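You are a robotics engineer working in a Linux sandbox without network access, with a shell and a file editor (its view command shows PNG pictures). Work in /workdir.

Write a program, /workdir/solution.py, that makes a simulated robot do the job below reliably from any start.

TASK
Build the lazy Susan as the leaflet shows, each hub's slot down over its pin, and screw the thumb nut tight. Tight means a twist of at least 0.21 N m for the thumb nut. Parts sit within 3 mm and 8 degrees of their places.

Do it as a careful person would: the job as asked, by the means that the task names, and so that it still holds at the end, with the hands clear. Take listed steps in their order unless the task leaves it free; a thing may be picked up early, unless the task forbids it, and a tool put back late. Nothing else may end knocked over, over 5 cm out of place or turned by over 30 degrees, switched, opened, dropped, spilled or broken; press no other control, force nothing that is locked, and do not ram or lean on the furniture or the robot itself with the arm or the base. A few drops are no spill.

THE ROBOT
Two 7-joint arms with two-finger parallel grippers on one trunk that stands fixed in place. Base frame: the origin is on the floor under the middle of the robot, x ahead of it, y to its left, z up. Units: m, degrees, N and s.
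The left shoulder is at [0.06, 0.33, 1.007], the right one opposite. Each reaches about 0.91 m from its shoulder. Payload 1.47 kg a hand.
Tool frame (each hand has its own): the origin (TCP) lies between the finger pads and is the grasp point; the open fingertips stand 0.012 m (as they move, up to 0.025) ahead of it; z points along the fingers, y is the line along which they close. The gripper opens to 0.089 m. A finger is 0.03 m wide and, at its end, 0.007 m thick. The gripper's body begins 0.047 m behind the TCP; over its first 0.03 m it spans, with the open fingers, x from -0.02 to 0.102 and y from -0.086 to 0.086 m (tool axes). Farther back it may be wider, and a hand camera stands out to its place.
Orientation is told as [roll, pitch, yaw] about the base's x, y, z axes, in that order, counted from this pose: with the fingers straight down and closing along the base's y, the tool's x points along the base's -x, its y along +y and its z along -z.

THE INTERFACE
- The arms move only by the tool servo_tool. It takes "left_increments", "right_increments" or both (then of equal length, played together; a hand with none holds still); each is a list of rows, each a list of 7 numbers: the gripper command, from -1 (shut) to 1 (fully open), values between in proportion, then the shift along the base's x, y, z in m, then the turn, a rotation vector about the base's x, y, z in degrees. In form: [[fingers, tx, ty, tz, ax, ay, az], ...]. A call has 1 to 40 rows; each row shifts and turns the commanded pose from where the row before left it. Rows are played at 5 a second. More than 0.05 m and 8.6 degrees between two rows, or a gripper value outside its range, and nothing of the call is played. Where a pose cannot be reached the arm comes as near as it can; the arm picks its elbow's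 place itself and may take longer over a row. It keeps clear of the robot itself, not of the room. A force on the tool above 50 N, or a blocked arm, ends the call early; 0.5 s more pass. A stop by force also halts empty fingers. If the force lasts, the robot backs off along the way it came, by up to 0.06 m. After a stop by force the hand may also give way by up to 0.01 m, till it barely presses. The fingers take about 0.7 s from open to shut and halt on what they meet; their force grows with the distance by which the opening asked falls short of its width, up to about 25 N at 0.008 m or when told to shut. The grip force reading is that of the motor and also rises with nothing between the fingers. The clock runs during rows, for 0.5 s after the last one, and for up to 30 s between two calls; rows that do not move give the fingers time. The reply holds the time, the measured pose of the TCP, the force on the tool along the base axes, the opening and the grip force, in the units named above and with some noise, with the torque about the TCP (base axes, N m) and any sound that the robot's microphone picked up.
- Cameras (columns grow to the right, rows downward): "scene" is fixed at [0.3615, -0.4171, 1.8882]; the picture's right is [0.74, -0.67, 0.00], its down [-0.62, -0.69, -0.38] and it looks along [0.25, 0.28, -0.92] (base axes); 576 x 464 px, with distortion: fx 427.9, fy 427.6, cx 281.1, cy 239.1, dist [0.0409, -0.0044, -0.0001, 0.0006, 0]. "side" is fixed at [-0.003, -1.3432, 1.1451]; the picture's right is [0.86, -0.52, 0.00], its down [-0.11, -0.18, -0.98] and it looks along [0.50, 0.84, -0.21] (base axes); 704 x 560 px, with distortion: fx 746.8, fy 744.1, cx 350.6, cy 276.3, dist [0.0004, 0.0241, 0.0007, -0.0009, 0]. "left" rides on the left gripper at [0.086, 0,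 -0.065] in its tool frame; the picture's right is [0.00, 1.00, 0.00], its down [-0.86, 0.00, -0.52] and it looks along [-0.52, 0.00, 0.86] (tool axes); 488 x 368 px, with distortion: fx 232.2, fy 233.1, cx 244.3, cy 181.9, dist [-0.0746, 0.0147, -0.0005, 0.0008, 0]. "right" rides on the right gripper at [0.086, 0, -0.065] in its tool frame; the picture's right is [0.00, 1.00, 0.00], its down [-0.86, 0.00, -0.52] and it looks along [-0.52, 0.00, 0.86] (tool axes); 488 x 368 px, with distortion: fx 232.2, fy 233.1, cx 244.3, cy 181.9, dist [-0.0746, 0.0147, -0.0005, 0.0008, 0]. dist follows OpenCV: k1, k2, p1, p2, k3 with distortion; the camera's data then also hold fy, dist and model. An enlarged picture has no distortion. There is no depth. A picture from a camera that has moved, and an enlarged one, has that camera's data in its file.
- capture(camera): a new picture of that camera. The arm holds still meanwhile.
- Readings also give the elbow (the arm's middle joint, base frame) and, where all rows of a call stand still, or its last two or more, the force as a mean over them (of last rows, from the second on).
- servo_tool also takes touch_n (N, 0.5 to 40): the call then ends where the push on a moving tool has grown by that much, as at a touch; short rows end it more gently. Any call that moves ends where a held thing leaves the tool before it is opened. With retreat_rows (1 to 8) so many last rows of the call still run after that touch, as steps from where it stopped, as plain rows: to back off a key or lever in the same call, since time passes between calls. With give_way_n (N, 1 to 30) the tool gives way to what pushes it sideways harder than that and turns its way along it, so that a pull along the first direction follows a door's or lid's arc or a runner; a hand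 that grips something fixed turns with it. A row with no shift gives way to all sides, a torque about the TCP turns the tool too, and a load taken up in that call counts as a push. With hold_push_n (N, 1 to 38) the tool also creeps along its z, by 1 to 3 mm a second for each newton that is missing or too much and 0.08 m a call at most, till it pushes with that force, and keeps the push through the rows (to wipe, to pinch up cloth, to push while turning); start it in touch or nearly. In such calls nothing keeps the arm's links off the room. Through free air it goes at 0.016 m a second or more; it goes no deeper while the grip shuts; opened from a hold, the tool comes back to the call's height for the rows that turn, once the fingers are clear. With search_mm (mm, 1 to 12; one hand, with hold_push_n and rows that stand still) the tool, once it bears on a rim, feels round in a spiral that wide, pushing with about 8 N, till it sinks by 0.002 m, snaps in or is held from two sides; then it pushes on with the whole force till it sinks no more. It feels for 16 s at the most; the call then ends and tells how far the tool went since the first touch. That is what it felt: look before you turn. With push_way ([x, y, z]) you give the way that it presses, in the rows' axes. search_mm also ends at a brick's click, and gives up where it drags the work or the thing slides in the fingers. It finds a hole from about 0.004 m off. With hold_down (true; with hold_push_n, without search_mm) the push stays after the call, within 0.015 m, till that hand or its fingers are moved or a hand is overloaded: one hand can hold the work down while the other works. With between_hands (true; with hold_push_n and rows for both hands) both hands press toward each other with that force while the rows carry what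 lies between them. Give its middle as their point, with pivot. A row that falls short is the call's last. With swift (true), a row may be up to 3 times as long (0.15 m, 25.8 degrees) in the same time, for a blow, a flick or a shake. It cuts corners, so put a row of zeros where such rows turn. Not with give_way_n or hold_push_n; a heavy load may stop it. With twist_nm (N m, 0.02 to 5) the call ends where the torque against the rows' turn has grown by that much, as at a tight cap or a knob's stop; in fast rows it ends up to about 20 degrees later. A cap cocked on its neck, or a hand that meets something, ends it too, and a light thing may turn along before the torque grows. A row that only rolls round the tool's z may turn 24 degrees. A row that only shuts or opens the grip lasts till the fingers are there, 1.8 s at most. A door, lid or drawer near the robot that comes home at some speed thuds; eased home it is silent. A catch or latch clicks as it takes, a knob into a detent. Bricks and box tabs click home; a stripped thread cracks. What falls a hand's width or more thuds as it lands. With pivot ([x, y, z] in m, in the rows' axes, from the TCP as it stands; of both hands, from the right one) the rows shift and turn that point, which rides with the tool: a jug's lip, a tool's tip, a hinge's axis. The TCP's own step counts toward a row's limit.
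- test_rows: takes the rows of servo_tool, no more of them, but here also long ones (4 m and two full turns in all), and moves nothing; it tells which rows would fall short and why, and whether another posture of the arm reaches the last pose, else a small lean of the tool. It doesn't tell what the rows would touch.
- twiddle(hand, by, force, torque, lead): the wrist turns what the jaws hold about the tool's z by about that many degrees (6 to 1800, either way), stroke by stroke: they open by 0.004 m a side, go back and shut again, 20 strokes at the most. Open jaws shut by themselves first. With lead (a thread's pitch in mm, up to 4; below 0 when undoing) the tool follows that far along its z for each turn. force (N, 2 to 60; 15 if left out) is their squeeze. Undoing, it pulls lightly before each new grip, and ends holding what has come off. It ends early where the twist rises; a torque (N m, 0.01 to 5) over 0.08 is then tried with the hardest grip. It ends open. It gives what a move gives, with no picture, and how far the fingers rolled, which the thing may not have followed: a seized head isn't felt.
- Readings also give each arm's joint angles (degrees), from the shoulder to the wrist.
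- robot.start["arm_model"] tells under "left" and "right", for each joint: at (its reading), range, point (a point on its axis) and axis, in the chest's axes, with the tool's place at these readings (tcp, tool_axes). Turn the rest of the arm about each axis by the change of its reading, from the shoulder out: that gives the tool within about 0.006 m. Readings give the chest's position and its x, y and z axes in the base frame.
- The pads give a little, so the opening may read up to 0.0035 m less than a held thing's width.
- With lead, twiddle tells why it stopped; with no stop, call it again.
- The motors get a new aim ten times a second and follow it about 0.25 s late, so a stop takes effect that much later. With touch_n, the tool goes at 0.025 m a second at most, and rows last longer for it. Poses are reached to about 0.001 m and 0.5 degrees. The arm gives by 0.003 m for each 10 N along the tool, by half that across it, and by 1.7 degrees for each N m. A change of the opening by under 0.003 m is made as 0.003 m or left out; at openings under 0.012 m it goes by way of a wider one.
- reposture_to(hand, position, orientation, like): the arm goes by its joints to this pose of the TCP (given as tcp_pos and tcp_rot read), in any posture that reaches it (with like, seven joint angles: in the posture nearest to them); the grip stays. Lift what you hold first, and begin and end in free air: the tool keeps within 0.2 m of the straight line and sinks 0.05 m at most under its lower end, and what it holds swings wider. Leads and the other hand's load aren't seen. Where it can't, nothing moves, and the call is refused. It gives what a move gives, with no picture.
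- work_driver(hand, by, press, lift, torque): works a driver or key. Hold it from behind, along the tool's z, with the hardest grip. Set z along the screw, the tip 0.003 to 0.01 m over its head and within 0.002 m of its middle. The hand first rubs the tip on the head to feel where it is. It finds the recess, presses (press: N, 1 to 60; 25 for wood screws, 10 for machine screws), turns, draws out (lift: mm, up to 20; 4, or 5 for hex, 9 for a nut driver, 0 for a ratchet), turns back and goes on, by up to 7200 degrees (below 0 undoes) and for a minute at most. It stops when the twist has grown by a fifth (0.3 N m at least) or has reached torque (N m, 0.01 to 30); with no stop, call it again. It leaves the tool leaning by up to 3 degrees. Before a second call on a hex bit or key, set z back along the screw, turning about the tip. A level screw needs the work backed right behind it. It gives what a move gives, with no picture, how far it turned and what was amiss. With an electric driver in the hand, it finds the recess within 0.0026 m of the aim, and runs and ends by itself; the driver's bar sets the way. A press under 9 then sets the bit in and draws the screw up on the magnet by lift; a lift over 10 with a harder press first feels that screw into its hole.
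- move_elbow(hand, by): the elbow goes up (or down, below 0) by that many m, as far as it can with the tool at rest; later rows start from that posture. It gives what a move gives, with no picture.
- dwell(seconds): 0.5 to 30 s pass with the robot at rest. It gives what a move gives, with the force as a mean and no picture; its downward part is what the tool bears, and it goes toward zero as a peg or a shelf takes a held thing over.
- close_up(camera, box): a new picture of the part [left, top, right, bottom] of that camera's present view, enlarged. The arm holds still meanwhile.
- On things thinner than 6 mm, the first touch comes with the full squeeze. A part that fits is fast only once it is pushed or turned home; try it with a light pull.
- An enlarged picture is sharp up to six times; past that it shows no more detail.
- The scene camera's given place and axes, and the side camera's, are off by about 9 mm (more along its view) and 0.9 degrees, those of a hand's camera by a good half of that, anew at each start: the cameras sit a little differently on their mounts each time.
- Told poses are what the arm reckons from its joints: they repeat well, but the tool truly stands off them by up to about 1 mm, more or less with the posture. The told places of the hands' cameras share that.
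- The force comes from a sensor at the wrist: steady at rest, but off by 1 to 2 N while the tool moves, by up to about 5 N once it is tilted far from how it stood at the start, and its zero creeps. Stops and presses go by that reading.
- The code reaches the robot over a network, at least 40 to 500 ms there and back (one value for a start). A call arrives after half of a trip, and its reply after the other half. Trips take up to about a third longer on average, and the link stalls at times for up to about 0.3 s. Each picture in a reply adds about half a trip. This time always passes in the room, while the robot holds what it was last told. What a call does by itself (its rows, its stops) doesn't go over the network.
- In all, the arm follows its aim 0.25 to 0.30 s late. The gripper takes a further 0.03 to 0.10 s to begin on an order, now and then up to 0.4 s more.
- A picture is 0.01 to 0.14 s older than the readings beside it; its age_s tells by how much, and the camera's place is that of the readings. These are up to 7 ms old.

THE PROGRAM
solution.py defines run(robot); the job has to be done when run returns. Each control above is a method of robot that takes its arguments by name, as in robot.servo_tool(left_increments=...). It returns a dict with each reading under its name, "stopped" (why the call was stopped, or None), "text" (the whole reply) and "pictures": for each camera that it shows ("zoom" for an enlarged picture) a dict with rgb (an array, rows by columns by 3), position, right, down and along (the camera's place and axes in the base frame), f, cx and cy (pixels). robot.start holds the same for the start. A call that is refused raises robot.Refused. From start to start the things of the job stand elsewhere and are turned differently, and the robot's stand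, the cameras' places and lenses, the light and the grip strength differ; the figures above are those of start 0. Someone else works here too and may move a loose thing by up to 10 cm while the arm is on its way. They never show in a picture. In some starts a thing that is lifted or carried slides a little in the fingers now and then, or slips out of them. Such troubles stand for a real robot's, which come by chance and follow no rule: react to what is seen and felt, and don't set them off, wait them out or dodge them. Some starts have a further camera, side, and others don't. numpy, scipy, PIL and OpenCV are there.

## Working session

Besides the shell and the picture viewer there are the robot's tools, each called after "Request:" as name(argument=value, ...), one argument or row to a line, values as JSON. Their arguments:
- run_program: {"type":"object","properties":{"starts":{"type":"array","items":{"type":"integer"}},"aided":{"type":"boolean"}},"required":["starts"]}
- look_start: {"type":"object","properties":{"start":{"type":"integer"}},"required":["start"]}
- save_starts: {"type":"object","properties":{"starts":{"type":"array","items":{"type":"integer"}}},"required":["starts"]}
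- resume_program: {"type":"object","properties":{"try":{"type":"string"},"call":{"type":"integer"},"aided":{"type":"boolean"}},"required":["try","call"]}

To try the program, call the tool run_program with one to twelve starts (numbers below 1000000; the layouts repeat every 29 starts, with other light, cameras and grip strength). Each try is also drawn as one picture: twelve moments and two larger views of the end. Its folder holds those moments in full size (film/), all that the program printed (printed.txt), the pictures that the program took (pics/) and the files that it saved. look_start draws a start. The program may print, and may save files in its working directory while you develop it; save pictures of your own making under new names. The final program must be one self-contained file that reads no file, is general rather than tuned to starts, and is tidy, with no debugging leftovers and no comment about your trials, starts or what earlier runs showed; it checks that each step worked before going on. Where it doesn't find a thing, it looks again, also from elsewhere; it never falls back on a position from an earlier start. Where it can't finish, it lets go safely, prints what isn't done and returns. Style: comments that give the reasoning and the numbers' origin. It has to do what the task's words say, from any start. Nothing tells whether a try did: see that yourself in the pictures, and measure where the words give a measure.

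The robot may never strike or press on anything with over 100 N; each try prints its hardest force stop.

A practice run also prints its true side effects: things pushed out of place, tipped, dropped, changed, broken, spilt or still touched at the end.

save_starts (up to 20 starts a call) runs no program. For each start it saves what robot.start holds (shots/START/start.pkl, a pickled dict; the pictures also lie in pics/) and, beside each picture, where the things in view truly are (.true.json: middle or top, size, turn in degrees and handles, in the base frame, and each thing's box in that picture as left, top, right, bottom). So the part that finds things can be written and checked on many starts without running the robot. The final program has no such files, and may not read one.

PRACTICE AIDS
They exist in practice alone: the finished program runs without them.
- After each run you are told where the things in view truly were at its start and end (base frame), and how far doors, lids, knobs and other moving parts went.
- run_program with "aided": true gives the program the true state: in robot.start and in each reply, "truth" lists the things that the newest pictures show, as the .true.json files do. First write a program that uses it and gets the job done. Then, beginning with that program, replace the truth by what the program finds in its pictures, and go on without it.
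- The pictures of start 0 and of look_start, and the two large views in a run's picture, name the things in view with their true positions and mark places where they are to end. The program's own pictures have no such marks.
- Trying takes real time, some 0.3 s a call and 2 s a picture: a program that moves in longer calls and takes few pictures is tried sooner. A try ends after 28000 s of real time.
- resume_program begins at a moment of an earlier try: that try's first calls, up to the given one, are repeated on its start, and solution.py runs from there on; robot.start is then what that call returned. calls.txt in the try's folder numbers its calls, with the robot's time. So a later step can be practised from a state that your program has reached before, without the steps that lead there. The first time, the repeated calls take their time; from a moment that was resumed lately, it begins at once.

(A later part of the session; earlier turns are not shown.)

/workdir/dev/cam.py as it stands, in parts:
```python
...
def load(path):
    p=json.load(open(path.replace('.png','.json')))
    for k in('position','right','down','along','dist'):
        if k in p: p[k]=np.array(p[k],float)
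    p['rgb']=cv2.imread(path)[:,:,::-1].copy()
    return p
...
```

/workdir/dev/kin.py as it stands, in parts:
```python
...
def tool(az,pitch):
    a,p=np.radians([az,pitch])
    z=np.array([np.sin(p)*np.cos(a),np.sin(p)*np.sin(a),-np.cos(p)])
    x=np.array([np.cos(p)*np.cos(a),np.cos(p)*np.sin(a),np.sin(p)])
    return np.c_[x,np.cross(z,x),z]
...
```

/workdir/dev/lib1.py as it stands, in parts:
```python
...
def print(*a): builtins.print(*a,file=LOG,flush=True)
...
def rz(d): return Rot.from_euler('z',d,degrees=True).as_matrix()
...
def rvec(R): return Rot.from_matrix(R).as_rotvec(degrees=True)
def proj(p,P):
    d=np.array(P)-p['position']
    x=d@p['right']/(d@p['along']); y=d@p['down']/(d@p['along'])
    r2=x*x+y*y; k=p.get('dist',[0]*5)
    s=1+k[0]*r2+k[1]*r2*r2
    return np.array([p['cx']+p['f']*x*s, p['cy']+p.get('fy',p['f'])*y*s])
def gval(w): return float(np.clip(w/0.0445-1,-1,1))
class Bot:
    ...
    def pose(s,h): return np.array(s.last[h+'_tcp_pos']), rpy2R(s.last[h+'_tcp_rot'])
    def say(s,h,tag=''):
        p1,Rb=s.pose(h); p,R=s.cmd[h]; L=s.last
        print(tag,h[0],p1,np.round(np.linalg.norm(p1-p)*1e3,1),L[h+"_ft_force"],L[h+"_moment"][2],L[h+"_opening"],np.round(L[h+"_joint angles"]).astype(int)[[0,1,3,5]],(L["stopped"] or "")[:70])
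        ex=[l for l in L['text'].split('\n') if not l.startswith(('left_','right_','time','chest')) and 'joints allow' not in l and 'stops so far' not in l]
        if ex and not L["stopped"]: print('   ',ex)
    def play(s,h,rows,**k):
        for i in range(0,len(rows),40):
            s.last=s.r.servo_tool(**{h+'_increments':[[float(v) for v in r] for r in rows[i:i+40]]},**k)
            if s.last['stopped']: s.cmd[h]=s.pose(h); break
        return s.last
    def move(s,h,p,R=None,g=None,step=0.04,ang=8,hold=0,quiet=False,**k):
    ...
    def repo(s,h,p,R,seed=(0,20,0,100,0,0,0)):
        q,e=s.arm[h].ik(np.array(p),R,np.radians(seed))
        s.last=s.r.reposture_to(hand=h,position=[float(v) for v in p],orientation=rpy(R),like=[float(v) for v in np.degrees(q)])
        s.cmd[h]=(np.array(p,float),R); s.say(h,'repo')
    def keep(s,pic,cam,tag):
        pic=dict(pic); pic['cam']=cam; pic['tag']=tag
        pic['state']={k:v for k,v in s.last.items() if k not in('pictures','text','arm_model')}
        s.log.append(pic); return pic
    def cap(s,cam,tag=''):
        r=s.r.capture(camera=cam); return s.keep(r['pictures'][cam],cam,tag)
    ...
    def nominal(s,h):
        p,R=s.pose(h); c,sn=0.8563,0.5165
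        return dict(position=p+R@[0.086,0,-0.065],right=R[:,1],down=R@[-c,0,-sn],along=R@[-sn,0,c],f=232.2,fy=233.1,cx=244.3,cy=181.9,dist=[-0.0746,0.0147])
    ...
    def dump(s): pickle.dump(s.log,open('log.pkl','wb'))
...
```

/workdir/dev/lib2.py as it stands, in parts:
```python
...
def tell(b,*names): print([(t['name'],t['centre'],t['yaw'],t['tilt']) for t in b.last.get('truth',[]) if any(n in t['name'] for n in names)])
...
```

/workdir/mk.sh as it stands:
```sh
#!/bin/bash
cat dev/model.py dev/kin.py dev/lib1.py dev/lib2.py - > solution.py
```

Request:
resume_program(
  try="026_start7",
  call=567,
  aided=true,
)

```text
start 7: the program ran to its end; ended at 1063 s after 31 calls; force stops 0; side effects: none; picture: runs/027_start7/film.png
truly, at the start (base frame, m): carousel base middle [0.737, -0.105, 0.761], turned -92.0 degrees; carousel pole middle [0.558, -0.1, 0.759], turned 5.0 degrees; shelf pin middle [0.703, 0.054, 0.757], turned -76.0 degrees; shelf hub middle [0.569, 0.124, 0.751], turned -102.0 degrees; bearing ring middle [0.56, 0.191, 0.744], turned -76.0 degrees; carousel shelf middle [0.755, 0.225, 0.755], turned -90.0 degrees; shelf collar middle [0.582, 0.265, 0.747], turned -96.0 degrees; shelf pin middle [0.674, -0.264, 0.757], turned -82.0 degrees; shelf hub middle [0.57, -0.314, 0.751], turned -103.0 degrees; bearing ring middle [0.595, -0.383, 0.744], turned -70.0 degrees; carousel shelf middle [0.784, -0.453, 0.755], turned -81.0 degrees; shelf collar middle [0.542, -0.489, 0.747], turned -88.0 degrees; pivot plate middle [0.574, 0.392, 0.746], turned -112.0 degrees; thumb nut middle [0.581, -0.59, 0.747], turned -67.0 degrees; pole rest middle [0.559, -0.099, 0.749], turned -85.0 degrees; pin rest middle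 [0.674, -0.263, 0.748], turned -82.0 degrees
truly, at the end (base frame, m): carousel base middle [0.736, -0.106, 0.761], turned -92.0 degrees; carousel pole middle [0.736, -0.106, 0.892], turned 85.0 degrees; shelf pin middle [0.705, 0.006, 0.828], turned 108.0 degrees; carousel shelf middle [0.737, -0.106, 0.885], turned -116.0 degrees; shelf collar middle [0.736, -0.105, 0.907], turned -126.0 degrees; carousel shelf middle [0.737, -0.106, 0.841], turned -63.0 degrees; pivot plate middle [0.736, -0.105, 1.013], turned 175.0 degrees; thumb nut middle [0.737, -0.106, 1.026], turned 4.0 degrees; pin rest middle [0.702, 0.055, 0.748], turned -75.0 degrees; pole rest middle [0.558, -0.099, 0.749], turned -85.0 degrees; pin rest middle [0.674, -0.264, 0.748], turned -82.0 degrees
```

```bash
cd /workdir; r=$(ls runs|tail -1); cut -c1-200 runs/$r/log.txt | tail -28 ; tail -1 runs/$r/calls.txt; cat runs/$r/printed.txt | tail -3 | cut -c1-300
```

```text
a 964.4 [ 63  47 -64 114 -15 -51  50] [0.02, -0.07, 0.16] [0.5, -1.0, -0.1] [-2.1, 82.4, -164.4] 
elbow 966.1 [ 39  31 -26 116  -5 -47  16] [0.01, -0.06, 0.09] [0.4, -0.5, 0.0] [-2.3, 82.4, -164.6] 
time: 966.1
left_tcp_pos: [0.6002, 0.0792, 1.0195]
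left_tcp_rot: [-0.2, 61.8, 129.7]
left_ft_force: [-0.4, 0.1, -0.4]
left_moment: [-0.06, -0.05, 0.02]
left_opening: 0.0703
left_grasp_force: 0.0
left_
open 967.7 [ 10  44 -16  85 -64 -62  51] [-0.02, -0.03, 0.1] [0.4, -0.4, 0.2] [1.8, 82.0, -128.1] 
turn0 971.7 [ 87  79 -82 104  65  -2  16] [-0.01, 0.09, 0.13] [0.3, -1.0, -6.9] [2.5, 81.4, 167.9] 
turn1 978.8 [ 87  85 -86 102  76   4  10] [-0.12, 0.15, 0.09] [-0.2, -1.2, -5.5] [4.0, 81.4, 169.0] 
turn2 986.6 [ 87  78 -82 105  58  -3  21] [-0.23, 0.08, 0.11] [0.2, -1.8, -3.1] [3.6, 81.7, 168.9] 
turn3 993.2 [ 87  80 -83 103  67   0  15] [-0.09, -0.02, 0.09] [0.3, -1.1, -5.6] [1.9, 81.5, 167.0] 
turn4 1000.6 [ 87  87 -88 101  80   6   8] [-0.06, 0.11, 0.09] [0.2, -1.0, -5.5] [2.7, 81.3, 167.9] 
turn5 1008.5 [ 87  88 -88 101  80   6   8] [-0.08, -0.11, 0.11] [0.3, -1.2, 0.2] [2.1, 81.7, 167.2] 
turn6 1016.0 [ 87  86 -87 101  79   5   8] [-0.18, -0.02, 0.11] [0.4, -1.6, 0.4] [2.9, 81.7, 168.2] 
turn7 1023.2 [ 87  77 -81 105  55  -3  24] [-0.02, 0.01, 0.13] [0.3, -0.9, -4.2] [2.7, 81.4, 167.9] 
turn8 1030.3 [ 87  80 -83 103  67  -1  14] [-0.16, 0.09, 0.08] [0.0, -1.3, -5.9] [3.1, 81.4, 168.4] 
turn9 1037.5 [ 87  87 -87 101  80   5   7] [-0.16, 0.16, 0.11] [-0.1, -1.5, -6.2] [3.8, 81.2, 169.1] 
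turn10 1045.4 [ 87  86 -87 101  80   4   7] [-0.13, -0.04, 0.08] [0.7, -1.3, 0.4] [1.7, 81.9, 167.1] 
turn11 1052.6 [ 87  76 -81 105  56  -4  23] [-0.17, 0.03, 0.08] [0.2, -1.2, -4.4] [2.3, 81.5, 167.8] 
turn12 1060.0 [ 87  79 -82 103  68  -2  13] [-0.2, 0.08, 0.35] [0.9, -1.5, -3.0] [3.7, 81.4, 169.3] 
[('carousel base', [0.736, -0.106, 0.761], -92.0, 0), ('carousel pole', [0.736, -0.105, 0.893], 85.0, 1), ('thumb nut', [0.735, -0.104, 1.026], 3.0, 1)]
open 1062.4 [ 87  81 -83 103  68   0  15] [-0.01, -0.07, 0.09] [0.3, -0.6, -0.1] [2.5, 81.9, 167.7] 
[('carousel base', [0.736, -0.106, 0.761], -92.0, 0), ('carousel pole', [0.736, -0.106, 0.892], 85.0, 0), ('thumb nut', [0.737, -0.106, 1.026], 4.0, 0)]
598 1062.6 s close_up
```

```bash
cd /workdir; ./mk.sh <<'E'
def run(robot):
    b=Bot(robot); h='right'
    S=np.array([0.7368,-0.1059]); b.cmd[h]=b.pose(h)
    P=82; rel=np.array([-0.015,0,0.012])-tool(0,P).T@[0,0,0.0005]; z=1.0265
    def arc(a0,a1,n,g):
        rows=[]
        for x in np.linspace(a0,a1,n+1)[1:]:
            p0,Ra=b.cmd[h]; Rn=tool(x,P); pn=np.r_[S,z]-Rn@rel; rows.append([g,*(pn-p0),*rvec(Rn@Ra.T)]); b.cmd[h]=(pn,Rn)
        return rows
    def J(t):
        R=b.pose(h)[1]; print(t,b.last['time'],round(np.degrees(np.arctan2(R[1,2],R[0,2])),1),np.round(b.last[h+'_joint angles']).astype(int),b.last[h+'_moment'],b.last[h+'_ft_force'],b.last['stopped'] or '',[l for l in b.last['text'].split('\n') if 'sound' in l or 'hear' in l])
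    Z=lambda g,n:[[g,0,0,0,0,0,0]]*n
    go=gval(0.042); b.play(h,arc(-15,45,8,go)+Z(go,4)); J('open'); b.play(h,Z(-1,4)); J('shut')
    a=45
    for k,d in enumerate((3,3,3,4,4,4,6,6,8,8,8)):
        b.play(h,arc(a,a-d,1,-1)+Z(-1,4)); a-=d; J('turn')
        if k in(4,7,10): b.cap('left'); tell(b,'nut','base','el pole')
    b.play(h,Z(go,4)); J('open')
E
```

```text
(no output)
```

Request:
resume_program(
  try="027_start7",
  call=598,
  aided=true,
)

```text
start 7: the program ran to its end; ended at 1092 s after 17 calls; force stops 0; side effects: none; picture: runs/028_start7/film.png
truly, at the start (base frame, m): carousel base middle [0.737, -0.105, 0.761], turned -92.0 degrees; carousel pole middle [0.558, -0.1, 0.759], turned 5.0 degrees; shelf pin middle [0.703, 0.054, 0.757], turned -76.0 degrees; shelf hub middle [0.569, 0.124, 0.751], turned -102.0 degrees; bearing ring middle [0.56, 0.191, 0.744], turned -76.0 degrees; carousel shelf middle [0.755, 0.225, 0.755], turned -90.0 degrees; shelf collar middle [0.582, 0.265, 0.747], turned -96.0 degrees; shelf pin middle [0.674, -0.264, 0.757], turned -82.0 degrees; shelf hub middle [0.57, -0.314, 0.751], turned -103.0 degrees; bearing ring middle [0.595, -0.383, 0.744], turned -70.0 degrees; carousel shelf middle [0.784, -0.453, 0.755], turned -81.0 degrees; shelf collar middle [0.542, -0.489, 0.747], turned -88.0 degrees; pivot plate middle [0.574, 0.392, 0.746], turned -112.0 degrees; thumb nut middle [0.581, -0.59, 0.747], turned -67.0 degrees; pole rest middle [0.559, -0.099, 0.749], turned -85.0 degrees; pin rest middle [0.674, -0.263, 0.748], turned -82.0 degrees
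truly, at the end (base frame, m): carousel base middle [0.736, -0.106, 0.761], turned -92.0 degrees; carousel pole middle [0.736, -0.106, 0.892], turned 86.0 degrees; shelf pin middle [0.704, 0.006, 0.828], turned 110.0 degrees; carousel shelf middle [0.736, -0.106, 0.885], turned -115.0 degrees; shelf collar middle [0.736, -0.106, 0.907], turned -126.0 degrees; carousel shelf middle [0.736, -0.106, 0.841], turned -63.0 degrees; pivot plate middle [0.736, -0.105, 1.013], turned 175.0 degrees; thumb nut middle [0.736, -0.106, 1.026], turned -2.0 degrees; pin rest middle [0.702, 0.055, 0.748], turned -75.0 degrees; pole rest middle [0.558, -0.099, 0.749], turned -85.0 degrees; pin rest middle [0.674, -0.264, 0.748], turned -82.0 degrees
```

```bash
cd /workdir; r=$(ls runs|tail -1); cut -c1-200 runs/$r/log.txt | tail -28 ; tail -1 runs/$r/calls.txt; cat runs/$r/printed.txt | tail -3 | cut -c1-300
```

```text
open 1066.0 45.0 [ 16  41 -22  93 -56 -61  48] [0.0, -0.03, 0.13] [0.6, -0.6, 0.1]  []
shut 1067.8 45.0 [ 16  41 -22  93 -56 -61  48] [-0.02, -0.07, 0.12] [0.6, -0.6, 0.4]  []
turn 1069.5 42.5 [ 18  39 -22  97 -52 -59  45] [0.02, -0.04, 0.29] [0.8, -0.5, 0.3]  []
turn 1071.3 39.6 [ 20  38 -23 100 -48 -57  42] [-0.04, -0.1, 0.43] [0.9, -0.9, 0.4]  []
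turn 1073.1 36.9 [ 22  36 -23 104 -44 -56  39] [0.04, -0.03, 0.43] [1.1, -0.3, 0.6]  []
turn 1074.9 32.8 [ 25  34 -24 108 -36 -54  34] [-0.06, -0.07, 0.41] [1.4, -1.0, 0.7]  []
turn 1076.7 28.9 [ 29  33 -25 111 -29 -52  30] [0.04, -0.09, 0.34] [1.3, -0.3, 0.3]  []
[('carousel base', [0.736, -0.106, 0.761], -92.0, 0), ('carousel pole', [0.736, -0.106, 0.892], 85.0, 0), ('thumb nut', [0.735, -0.106, 1.026], 0.0, 0)]
turn 1078.9 24.8 [ 33  32 -26 113 -21 -50  26] [0.01, -0.08, 0.31] [1.6, -0.4, 0.4]  []
turn 1080.7 18.2 [ 40  31 -28 116  -7 -47  18] [-0.05, -0.15, 0.21] [1.5, -0.5, 0.0]  []
turn 1082.5 12.8 [ 48  33 -33 116   5 -45  15] [0.03, -0.01, 0.44] [1.3, -0.8, 0.6]  []
[('carousel base', [0.736, -0.106, 0.761], -92.0, 0), ('carousel pole', [0.736, -0.106, 0.893], 85.0, 0), ('thumb nut', [0.735, -0.106, 1.026], -1.0, 0)]
turn 1084.7 4.9 [ 58  36 -38 114  24 -41   6] [0.03, -0.09, 0.46] [1.6, -0.5, -0.2]  []
turn 1086.5 -3.3 [ 68  43 -46 108  46 -35  -3] [-0.09, -0.1, 0.34] [2.1, -1.0, -0.1]  []
turn 1089.3 -11.5 [ 77  58 -59  95  84 -24 -24] [-0.02, -0.11, 0.25] [1.7, -0.7, -0.5]  []
[('carousel base', [0.736, -0.106, 0.761], -92.0, 0), ('carousel pole', [0.735, -0.106, 0.893], 85.0, 1), ('thumb nut', [0.734, -0.105, 1.026], -3.0, 1)]
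open 1092.2 -12.0 [ 76  58 -58  94  88 -24 -28] [0.0, -0.07, 0.09] [0.4, -0.7, -0.1]  []
615 1092.2 s servo_tool
```

```bash
cd /workdir; python3 - <<'E'
import pickle,numpy as np
for n in range(0,32,3):
    s=pickle.load(open(f'shots/{n}/start.pkl','rb')); print(n,s['left_tcp_pos'],s['left_tcp_rot'],s['right_tcp_pos'],np.round(s['right_joint angles']),s['chest position'])
E
./mk.sh <<'E'
def run(robot):
    b=Bot(robot); T={}
    def note():
        for t in b.last.get('truth',[]): T[(t['name'],t['centre'][1]>-0.1 and t['name'] not in('carousel base','carousel pole','pole rest'))]=t
    def cap(h,tag,P=None,half=0):
        if P is None: b.last=robot.capture(camera=h); pic=b.last['pictures'][h]
        else:
            n=b.nominal(h); u=proj(n,P); w=half*n['f']/((np.array(P)-n['position'])@n['along']); v=w*368/488; u=np.clip(u,[w,v],[488-w,368-v])
            b.last=robot.close_up(camera=h,box=[float(x) for x in(u[0]-w,u[1]-v,u[0]+w,u[1]+v)]); pic=b.last['pictures']['zoom']
        note(); b.keep(pic,h,tag); b.say(h,tag)
    note(); G=lambda n,l=False:np.array(T[(n,l)]['centre']); Y=lambda n,l=False:T[(n,l)]['yaw']
    seed=(0,25,0,150,0,-60,0)
    b.repo('left',[0.50,0.36,0.89],tool(0,60),seed); b.repo('right',[0.50,-0.48,0.89],tool(-10,60),seed)
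    cap('left','survey'); cap('right','survey')
    b.move('left',[0.51,0.12,0.89],tool(-15,60),quiet=True); b.move('right',[0.50,-0.25,0.89],tool(5,60),quiet=True)
    cap('left','survey'); cap('right','survey')
    def far(h,c,az): return np.r_[c[:2],0.83]-0.085*rz(az)[:,0]
    for h,l,azs in(('right',False,(20,-5,40)),('left',True,(-30,-55,-20))):
        S=G('carousel base')+[0,0,0.021]; sg=1 if l else -1
        for az,back,lat,up,w in zip(azs,(0.07,0.05,0.10),(0,0.04,-0.04),(0.04,0.12,0.06),(0.05,0.089,0.02)):
            b.move(h,S+rz(az)@[-back,lat*sg,up],tool(az,60),g=gval(w),hold=1,quiet=True); cap(h,'cal')
        if h=='right':
            c=G('carousel pole'); b.move(h,np.r_[c[0]-0.06,c[1]-0.02,0.88],tool(15,60),g=1,quiet=True); cap(h,'pole')
        c=G('shelf pin',l); az=Y('shelf pin',l)+90
        b.move(h,far(h,c,az),tool(az,60),g=gval(0.05),quiet=True); cap(h,'pin'); cap(h,'pinz',c,0.045)
        c=G('shelf hub',l); az=-20 if l else 5
        b.move(h,far(h,c,az),tool(az,60),g=1,quiet=True); cap(h,'hub'); cap(h,'hubz',c,0.045)
        c=G('carousel shelf',l); b.move(h,far(h,c,-5)+[0,0,0.02],tool(-5,60),quiet=True); cap(h,'shelf')
        c=G('pivot plate',l) if l else G('thumb nut'); az=0 if l else -20; b.move(h,far(h,c,az),tool(az,60),quiet=True); cap(h,'last')
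    b.dump()
E
```

```text
0 [0.4761, 0.2424, 1.0017] [0.0, -0.1, 0.1] [0.3752, -0.1102, 1.0706] [  56.  -19.  -18.  118.   -6.   80. -140.] [-0.0, 0.0002, 1.007]
3 [0.4882, 0.2535, 1.0023] [0.0, 0.0, 0.0] [0.4447, -0.1276, 1.0003] [  44.   -8.  -16.  120.   -2.   68. -150.] [0.0, -0.0002, 1.0069]
6 [0.4746, 0.2459, 0.9788] [0.1, -0.1, 0.0] [0.3678, -0.1324, 1.0846] [  60.  -24.  -22.  119.   -9.   83. -139.] [0.0002, 0.0, 1.0072]
9 [0.4337, 0.1614, 1.0294] [0.0, 0.0, 0.0] [0.4175, -0.1997, 1.0696] [  81.  -31.  -46.  118.  -22.   85. -139.] [-0.0, 0.0, 1.007]
12 [0.4554, 0.2255, 0.9995] [0.0, -0.1, 0.0] [0.4849, -0.224, 1.0057] [ 102.  -38.  -71.  116.  -36.   80. -137.] [0.0002, 0.0002, 1.0068]
15 [0.4358, 0.1564, 1.0012] [0.0, 0.0, 0.0] [0.4214, -0.1914, 1.0662] [  82.  -30.  -47.  118.  -21.   84. -139.] [0.0, -0.0, 1.007]
18 [0.429, 0.1738, 1.0335] [0.0, 0.0, 0.0] [0.5303, -0.2211, 0.9941] [ -67.   29.   93.  109.  -30.   75. -144.] [-0.0, 0.0001, 1.0069]
21 [0.4529, 0.2591, 1.0481] [0.0, 0.0, -0.2] [0.427, -0.1781, 1.0314] [  82.  -26.  -49.  122.  -20.   77. -140.] [-0.0, -0.0, 1.0071]
24 [0.4253, 0.1833, 1.0053] [0.0, 0.0, 0.0] [0.4444, -0.1291, 1.0064] [  47.   -9.  -18.  119.   -3.   69. -150.] [0.0002, -0.0, 1.007]
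27 [0.3667, 0.1357, 1.0825] [0.0, 0.0, -0.1] [0.4274, -0.1788, 1.0173] [  82.  -26.  -50.  124.  -21.   75. -139.] [0.0001, 0.0001, 1.0069]
30 [0.4222, 0.191, 1.0868] [0.0, -0.1, 0.0] [0.4435, -0.1328, 1.0045] [  53.   -9.  -24.  120.   -4.   69. -149.] [0.0001, 0.0001, 1.007]
```

Request:
run_program(
  starts=[0,3,12,21],
  aided=true,
)

```text
start 0: the program crashed; ended at 8 s after 3 calls; force stops 0; side effects: none; picture: runs/029_start0/film.png
truly, at the start (base frame, m): carousel base middle [0.764, -0.101, 0.761], turned -102.0 degrees; carousel pole middle [0.545, -0.105, 0.759], turned -2.0 degrees; shelf pin middle [0.67, 0.067, 0.757], turned -88.0 degrees; shelf hub middle [0.568, 0.12, 0.751], turned -99.0 degrees; bearing ring middle [0.584, 0.191, 0.744], turned -106.0 degrees; carousel shelf middle [0.755, 0.225, 0.755], turned -90.0 degrees; shelf collar middle [0.556, 0.267, 0.747], turned -101.0 degrees; shelf pin middle [0.689, -0.271, 0.757], turned -87.0 degrees; shelf hub middle [0.592, -0.319, 0.751], turned -93.0 degrees; bearing ring middle [0.561, -0.403, 0.744], turned -95.0 degrees; carousel shelf middle [0.794, -0.466, 0.755], turned -99.0 degrees; shelf collar middle [0.572, -0.465, 0.747], turned -90.0 degrees; pivot plate middle [0.561, 0.353, 0.746], turned -84.0 degrees; thumb nut middle [0.597, -0.591, 0.747], turned -68.0 degrees; pin rest middle [0.67, 0.067, 0.748], turned -88.0 degrees; pole rest middle [0.546, -0.105, 0.749], turned -92.0 degrees
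truly, at the end (base frame, m): carousel base middle [0.764, -0.101, 0.761], turned -102.0 degrees; carousel pole middle [0.545, -0.105, 0.759], turned -2.0 degrees; shelf pin middle [0.67, 0.067, 0.757], turned -88.0 degrees; shelf hub middle [0.568, 0.12, 0.751], turned -99.0 degrees; bearing ring middle [0.584, 0.191, 0.744], turned -106.0 degrees; carousel shelf middle [0.755, 0.225, 0.755], turned -90.0 degrees; shelf collar middle [0.556, 0.267, 0.747], turned -101.0 degrees; shelf pin middle [0.689, -0.271, 0.757], turned -87.0 degrees; shelf hub middle [0.592, -0.319, 0.751], turned -93.0 degrees; bearing ring middle [0.561, -0.403, 0.744], turned -95.0 degrees; carousel shelf middle [0.794, -0.466, 0.755], turned -99.0 degrees; shelf collar middle [0.572, -0.465, 0.747], turned -90.0 degrees; pivot plate middle [0.561, 0.353, 0.746], turned -84.0 degrees; thumb nut middle [0.597, -0.591, 0.747], turned -68.0 degrees; pin rest middle [0.689, -0.27, 0.748], turned -87.0 degrees; pin rest middle [0.67, 0.067, 0.748], turned -88.0 degrees
Traceback (most recent call last):
  File "solution.py", line 161, in run
    cap('left','survey'); cap('right','survey')
    ~~~^^^^^^^^^^^^^^^^^
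  File "solution.py", line 157, in cap
    note(); b.keep(pic,h,tag); b.say(h,tag)
                               ~~~~~^^^^^^^
  File "solution.py", line 77, in say
    p1,Rb=s.pose(h); p,R=s.cmd[h]; L=s.last
          ~~~~~~^^^
  File "solution.py", line 75, in pose
    def pose(s,h): return np.array(s.last[h+'_tcp_pos']), rpy2R(s.last[h+'_tcp_rot'])
                                   ~~~~~~^^^^^^^^^^^^^^
KeyError: 'left_tcp_pos'

start 3: the program crashed; ended at 8 s after 3 calls; force stops 0; side effects: none; picture: runs/029_start3/film.png
truly, at the start (base frame, m): carousel base middle [0.786, -0.094, 0.761], turned -83.0 degrees; carousel pole middle [0.571, -0.081, 0.759], turned -6.0 degrees; shelf pin middle [0.728, 0.069, 0.757], turned -102.0 degrees; shelf hub middle [0.583, 0.13, 0.751], turned -100.0 degrees; bearing ring middle [0.555, 0.211, 0.744], turned -92.0 degrees; carousel shelf middle [0.768, 0.268, 0.755], turned -94.0 degrees; shelf collar middle [0.564, 0.268, 0.747], turned -95.0 degrees; shelf pin middle [0.647, -0.309, 0.757], turned -93.0 degrees; shelf hub middle [0.657, -0.38, 0.751], turned -72.0 degrees; bearing ring middle [0.578, -0.347, 0.744], turned -114.0 degrees; carousel shelf middle [0.874, -0.433, 0.755], turned -92.0 degrees; shelf collar middle [0.575, -0.455, 0.747], turned -77.0 degrees; pivot plate middle [0.581, 0.341, 0.746], turned -101.0 degrees; thumb nut middle [0.629, -0.507, 0.747], turned -110.0 degrees; pole rest middle [0.572, -0.08, 0.749], turned -96.0 degrees; pin rest middle [0.647, -0.308, 0.748], turned -93.0 degrees
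truly, at the end (base frame, m): carousel base middle [0.786, -0.094, 0.761], turned -83.0 degrees; carousel pole middle [0.571, -0.081, 0.759], turned -6.0 degrees; shelf pin middle [0.728, 0.069, 0.757], turned -102.0 degrees; shelf hub middle [0.583, 0.13, 0.751], turned -100.0 degrees; bearing ring middle [0.555, 0.211, 0.744], turned -92.0 degrees; carousel shelf middle [0.768, 0.268, 0.755], turned -94.0 degrees; shelf collar middle [0.564, 0.268, 0.747], turned -95.0 degrees; shelf pin middle [0.647, -0.309, 0.757], turned -93.0 degrees; shelf hub middle [0.657, -0.38, 0.751], turned -72.0 degrees; bearing ring middle [0.578, -0.347, 0.744], turned -114.0 degrees; carousel shelf middle [0.874, -0.433, 0.755], turned -92.0 degrees; shelf collar middle [0.575, -0.455, 0.747], turned -77.0 degrees; pivot plate middle [0.581, 0.341, 0.746], turned -101.0 degrees; thumb nut middle [0.629, -0.507, 0.747], turned -110.0 degrees; pin rest middle [0.647, -0.308, 0.748], turned -93.0 degrees; pin rest middle [0.729, 0.07, 0.748], turned -102.0 degrees
Traceback (most recent call last):
  File "solution.py", line 161, in run
    cap('left','survey'); cap('right','survey')
    ~~~^^^^^^^^^^^^^^^^^
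  File "solution.py", line 157, in cap
    note(); b.keep(pic,h,tag); b.say(h,tag)
                               ~~~~~^^^^^^^
  File "solution.py", line 77, in say
    p1,Rb=s.pose(h); p,R=s.cmd[h]; L=s.last
          ~~~~~~^^^
  File "solution.py", line 75, in pose
    def pose(s,h): return np.array(s.last[h+'_tcp_pos']), rpy2R(s.last[h+'_tcp_rot'])
                                   ~~~~~~^^^^^^^^^^^^^^
KeyError: 'left_tcp_pos'

start 12: the program crashed; ended at 8 s after 3 calls; force stops 0; side effects: none; picture: runs/029_start12/film.png
truly, at the start (base frame, m): carousel base middle [0.72, -0.075, 0.761], turned -90.0 degrees; carousel pole middle [0.573, -0.131, 0.759], turned -1.0 degrees; shelf pin middle [0.711, 0.067, 0.757], turned -94.0 degrees; shelf hub middle [0.596, 0.137, 0.751], turned -84.0 degrees; bearing ring middle [0.579, 0.211, 0.744], turned -86.0 degrees; carousel shelf middle [0.766, 0.242, 0.755], turned -89.0 degrees; shelf collar middle [0.59, 0.278, 0.747], turned -115.0 degrees; shelf pin middle [0.635, -0.232, 0.757], turned -78.0 degrees; shelf hub middle [0.664, -0.333, 0.751], turned -91.0 degrees; bearing ring middle [0.584, -0.382, 0.744], turned -103.0 degrees; carousel shelf middle [0.876, -0.391, 0.755], turned -67.0 degrees; shelf collar middle [0.615, -0.469, 0.747], turned -81.0 degrees; pivot plate middle [0.573, 0.366, 0.746], turned -85.0 degrees; thumb nut middle [0.575, -0.528, 0.747], turned -71.0 degrees; pole rest middle [0.574, -0.13, 0.749], turned -91.0 degrees; pin rest middle [0.635, -0.231, 0.748], turned -78.0 degrees
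truly, at the end (base frame, m): carousel base middle [0.72, -0.075, 0.761], turned -90.0 degrees; carousel pole middle [0.573, -0.131, 0.759], turned -1.0 degrees; shelf pin middle [0.711, 0.067, 0.757], turned -94.0 degrees; shelf hub middle [0.596, 0.137, 0.751], turned -84.0 degrees; bearing ring middle [0.579, 0.211, 0.744], turned -86.0 degrees; carousel shelf middle [0.766, 0.242, 0.755], turned -89.0 degrees; shelf collar middle [0.59, 0.278, 0.747], turned -115.0 degrees; shelf pin middle [0.635, -0.232, 0.757], turned -78.0 degrees; shelf hub middle [0.664, -0.333, 0.751], turned -91.0 degrees; bearing ring middle [0.584, -0.382, 0.744], turned -103.0 degrees; carousel shelf middle [0.876, -0.391, 0.755], turned -67.0 degrees; shelf collar middle [0.615, -0.469, 0.747], turned -81.0 degrees; pivot plate middle [0.573, 0.366, 0.746], turned -85.0 degrees; thumb nut middle [0.575, -0.528, 0.747], turned -71.0 degrees; pin rest middle [0.635, -0.231, 0.748], turned -78.0 degrees; pole rest middle [0.574, -0.13, 0.749], turned -91.0 degrees
Traceback (most recent call last):
  File "solution.py", line 161, in run
    cap('left','survey'); cap('right','survey')
    ~~~^^^^^^^^^^^^^^^^^
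  File "solution.py", line 157, in cap
    note(); b.keep(pic,h,tag); b.say(h,tag)
                               ~~~~~^^^^^^^
  File "solution.py", line 77, in say
    p1,Rb=s.pose(h); p,R=s.cmd[h]; L=s.last
          ~~~~~~^^^
  File "solution.py", line 75, in pose
    def pose(s,h): return np.array(s.last[h+'_tcp_pos']), rpy2R(s.last[h+'_tcp_rot'])
                                   ~~~~~~^^^^^^^^^^^^^^
KeyError: 'left_tcp_pos'

start 21: the program crashed; ended at 9 s after 3 calls; force stops 0; side effects: none; picture: runs/029_start21/film.png
truly, at the start (base frame, m): carousel base middle [0.802, -0.106, 0.761], turned -88.0 degrees; carousel pole middle [0.588, -0.111, 0.759], turned 0.0 degrees; shelf pin middle [0.638, 0.067, 0.757], turned -112.0 degrees; shelf hub middle [0.57, 0.081, 0.751], turned -83.0 degrees; bearing ring middle [0.579, 0.21, 0.744], turned -99.0 degrees; carousel shelf middle [0.767, 0.254, 0.755], turned -83.0 degrees; shelf collar middle [0.57, 0.289, 0.747], turned -110.0 degrees; shelf pin middle [0.758, -0.281, 0.757], turned -73.0 degrees; shelf hub middle [0.577, -0.334, 0.751], turned -96.0 degrees; bearing ring middle [0.663, -0.276, 0.744], turned -97.0 degrees; carousel shelf middle [0.763, -0.468, 0.755], turned -87.0 degrees; shelf collar middle [0.582, -0.494, 0.747], turned -102.0 degrees; pivot plate middle [0.563, 0.385, 0.746], turned -81.0 degrees; thumb nut middle [0.568, -0.577, 0.747], turned -91.0 degrees; pole rest middle [0.589, -0.111, 0.749], turned -90.0 degrees; pin rest middle [0.638, 0.067, 0.748], turned -112.0 degrees
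truly, at the end (base frame, m): carousel base middle [0.802, -0.106, 0.761], turned -88.0 degrees; carousel pole middle [0.588, -0.111, 0.759], turned 0.0 degrees; shelf pin middle [0.638, 0.067, 0.757], turned -112.0 degrees; shelf hub middle [0.57, 0.081, 0.751], turned -83.0 degrees; bearing ring middle [0.579, 0.21, 0.744], turned -99.0 degrees; carousel shelf middle [0.767, 0.254, 0.755], turned -83.0 degrees; shelf collar middle [0.57, 0.289, 0.747], turned -110.0 degrees; shelf pin middle [0.758, -0.281, 0.757], turned -73.0 degrees; shelf hub middle [0.577, -0.334, 0.751], turned -96.0 degrees; bearing ring middle [0.663, -0.276, 0.744], turned -97.0 degrees; carousel shelf middle [0.763, -0.468, 0.755], turned -87.0 degrees; shelf collar middle [0.582, -0.494, 0.747], turned -102.0 degrees; pivot plate middle [0.563, 0.385, 0.746], turned -81.0 degrees; thumb nut middle [0.568, -0.577, 0.747], turned -91.0 degrees; pin rest middle [0.638, 0.067, 0.748], turned -112.0 degrees; pin rest middle [0.758, -0.281, 0.748], turned -73.0 degrees
Traceback (most recent call last):
  File "solution.py", line 161, in run
    cap('left','survey'); cap('right','survey')
    ~~~^^^^^^^^^^^^^^^^^
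  File "solution.py", line 157, in cap
    note(); b.keep(pic,h,tag); b.say(h,tag)
                               ~~~~~^^^^^^^
  File "solution.py", line 77, in say
    p1,Rb=s.pose(h); p,R=s.cmd[h]; L=s.last
          ~~~~~~^^^
  File "solution.py", line 75, in pose
    def pose(s,h): return np.array(s.last[h+'_tcp_pos']), rpy2R(s.last[h+'_tcp_rot'])
                                   ~~~~~~^^^^^^^^^^^^^^
KeyError: 'left_tcp_pos'
```

```bash
cd /workdir; for r in $(ls -d runs/* | tail -4); do echo $r $(stat -c %w $r | cut -c12-19) $(stat -c %z $r/log.txt | cut -c12-19) $(tail -1 $r/calls.txt); done; cut -c1-130 $r/log.txt
```

```text
runs/029_start0 14:42:57 14:43:07 3 7.6 s capture
runs/029_start12 14:43:02 14:43:12 3 7.9 s capture
runs/029_start21 14:43:02 14:43:11 3 8.3 s capture
runs/029_start3 14:43:03 14:43:10 3 8.3 s capture
repo l [0.4997 0.36   0.8901] 0.3 [0.2, 0.2, 0.3] -0.01 0.0887 [ -6  10 168 -58] 
repo r [ 0.4998 -0.4801  0.8897] 0.4 [0.3, -1.5, 1.5] 0.19 0.0887 [-18  13 162 -56] 
```

```bash
cd /workdir; ls; ls dev; cat mk.sh; sed -n '/^def run/,$p' solution.py
```

```text
dev
mk.sh
mont.py
pics
runs
shots
solution.py
start0
M7.pkl
cal1.py
cal2.py
cam.py
kin.py
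lib0.py
lib1.py
lib2.py
model.py
pin1.py
pole1.py
shelf1.py
showlog.py
truth.py
vis.py
#!/bin/bash
cat dev/model.py dev/kin.py dev/lib1.py dev/lib2.py - > solution.py
def run(robot):
    b=Bot(robot); T={}
    def note():
        for t in b.last.get('truth',[]): T[(t['name'],t['centre'][1]>-0.1 and t['name'] not in('carousel base','carousel pole','pole rest'))]=t
    def cap(h,tag,P=None,half=0):
        if P is None: b.last=robot.capture(camera=h); pic=b.last['pictures'][h]
        else:
            n=b.nominal(h); u=proj(n,P); w=half*n['f']/((np.array(P)-n['position'])@n['along']); v=w*368/488; u=np.clip(u,[w,v],[488-w,368-v])
            b.last=robot.close_up(camera=h,box=[float(x) for x in(u[0]-w,u[1]-v,u[0]+w,u[1]+v)]); pic=b.last['pictures']['zoom']
        note(); b.keep(pic,h,tag); b.say(h,tag)
    note(); G=lambda n,l=False:np.array(T[(n,l)]['centre']); Y=lambda n,l=False:T[(n,l)]['yaw']
    seed=(0,25,0,150,0,-60,0)
    b.repo('left',[0.50,0.36,0.89],tool(0,60),seed); b.repo('right',[0.50,-0.48,0.89],tool(-10,60),seed)
    cap('left','survey'); cap('right','survey')
    b.move('left',[0.51,0.12,0.89],tool(-15,60),quiet=True); b.move('right',[0.50,-0.25,0.89],tool(5,60),quiet=True)
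    cap('left','survey'); cap('right','survey')
    def far(h,c,az): return np.r_[c[:2],0.83]-0.085*rz(az)[:,0]
    for h,l,azs in(('right',False,(20,-5,40)),('left',True,(-30,-55,-20))):
        S=G('carousel base')+[0,0,0.021]; sg=1 if l else -1
        for az,back,lat,up,w in zip(azs,(0.07,0.05,0.10),(0,0.04,-0.04),(0.04,0.12,0.06),(0.05,0.089,0.02)):
            b.move(h,S+rz(az)@[-back,lat*sg,up],tool(az,60),g=gval(w),hold=1,quiet=True); cap(h,'cal')
        if h=='right':
            c=G('carousel pole'); b.move(h,np.r_[c[0]-0.06,c[1]-0.02,0.88],tool(15,60),g=1,quiet=True); cap(h,'pole')
        c=G('shelf pin',l); az=Y('shelf pin',l)+90
        b.move(h,far(h,c,az),tool(az,60),g=gval(0.05),quiet=True); cap(h,'pin'); cap(h,'pinz',c,0.045)
        c=G('shelf hub',l); az=-20 if l else 5
        b.move(h,far(h,c,az),tool(az,60),g=1,quiet=True); cap(h,'hub'); cap(h,'hubz',c,0.045)
        c=G('carousel shelf',l); b.move(h,far(h,c,-5)+[0,0,0.02],tool(-5,60),quiet=True); cap(h,'shelf')
        c=G('pivot plate',l) if l else G('thumb nut'); az=0 if l else -20; b.move(h,far(h,c,az),tool(az,60),quiet=True); cap(h,'last')
    b.dump()
```

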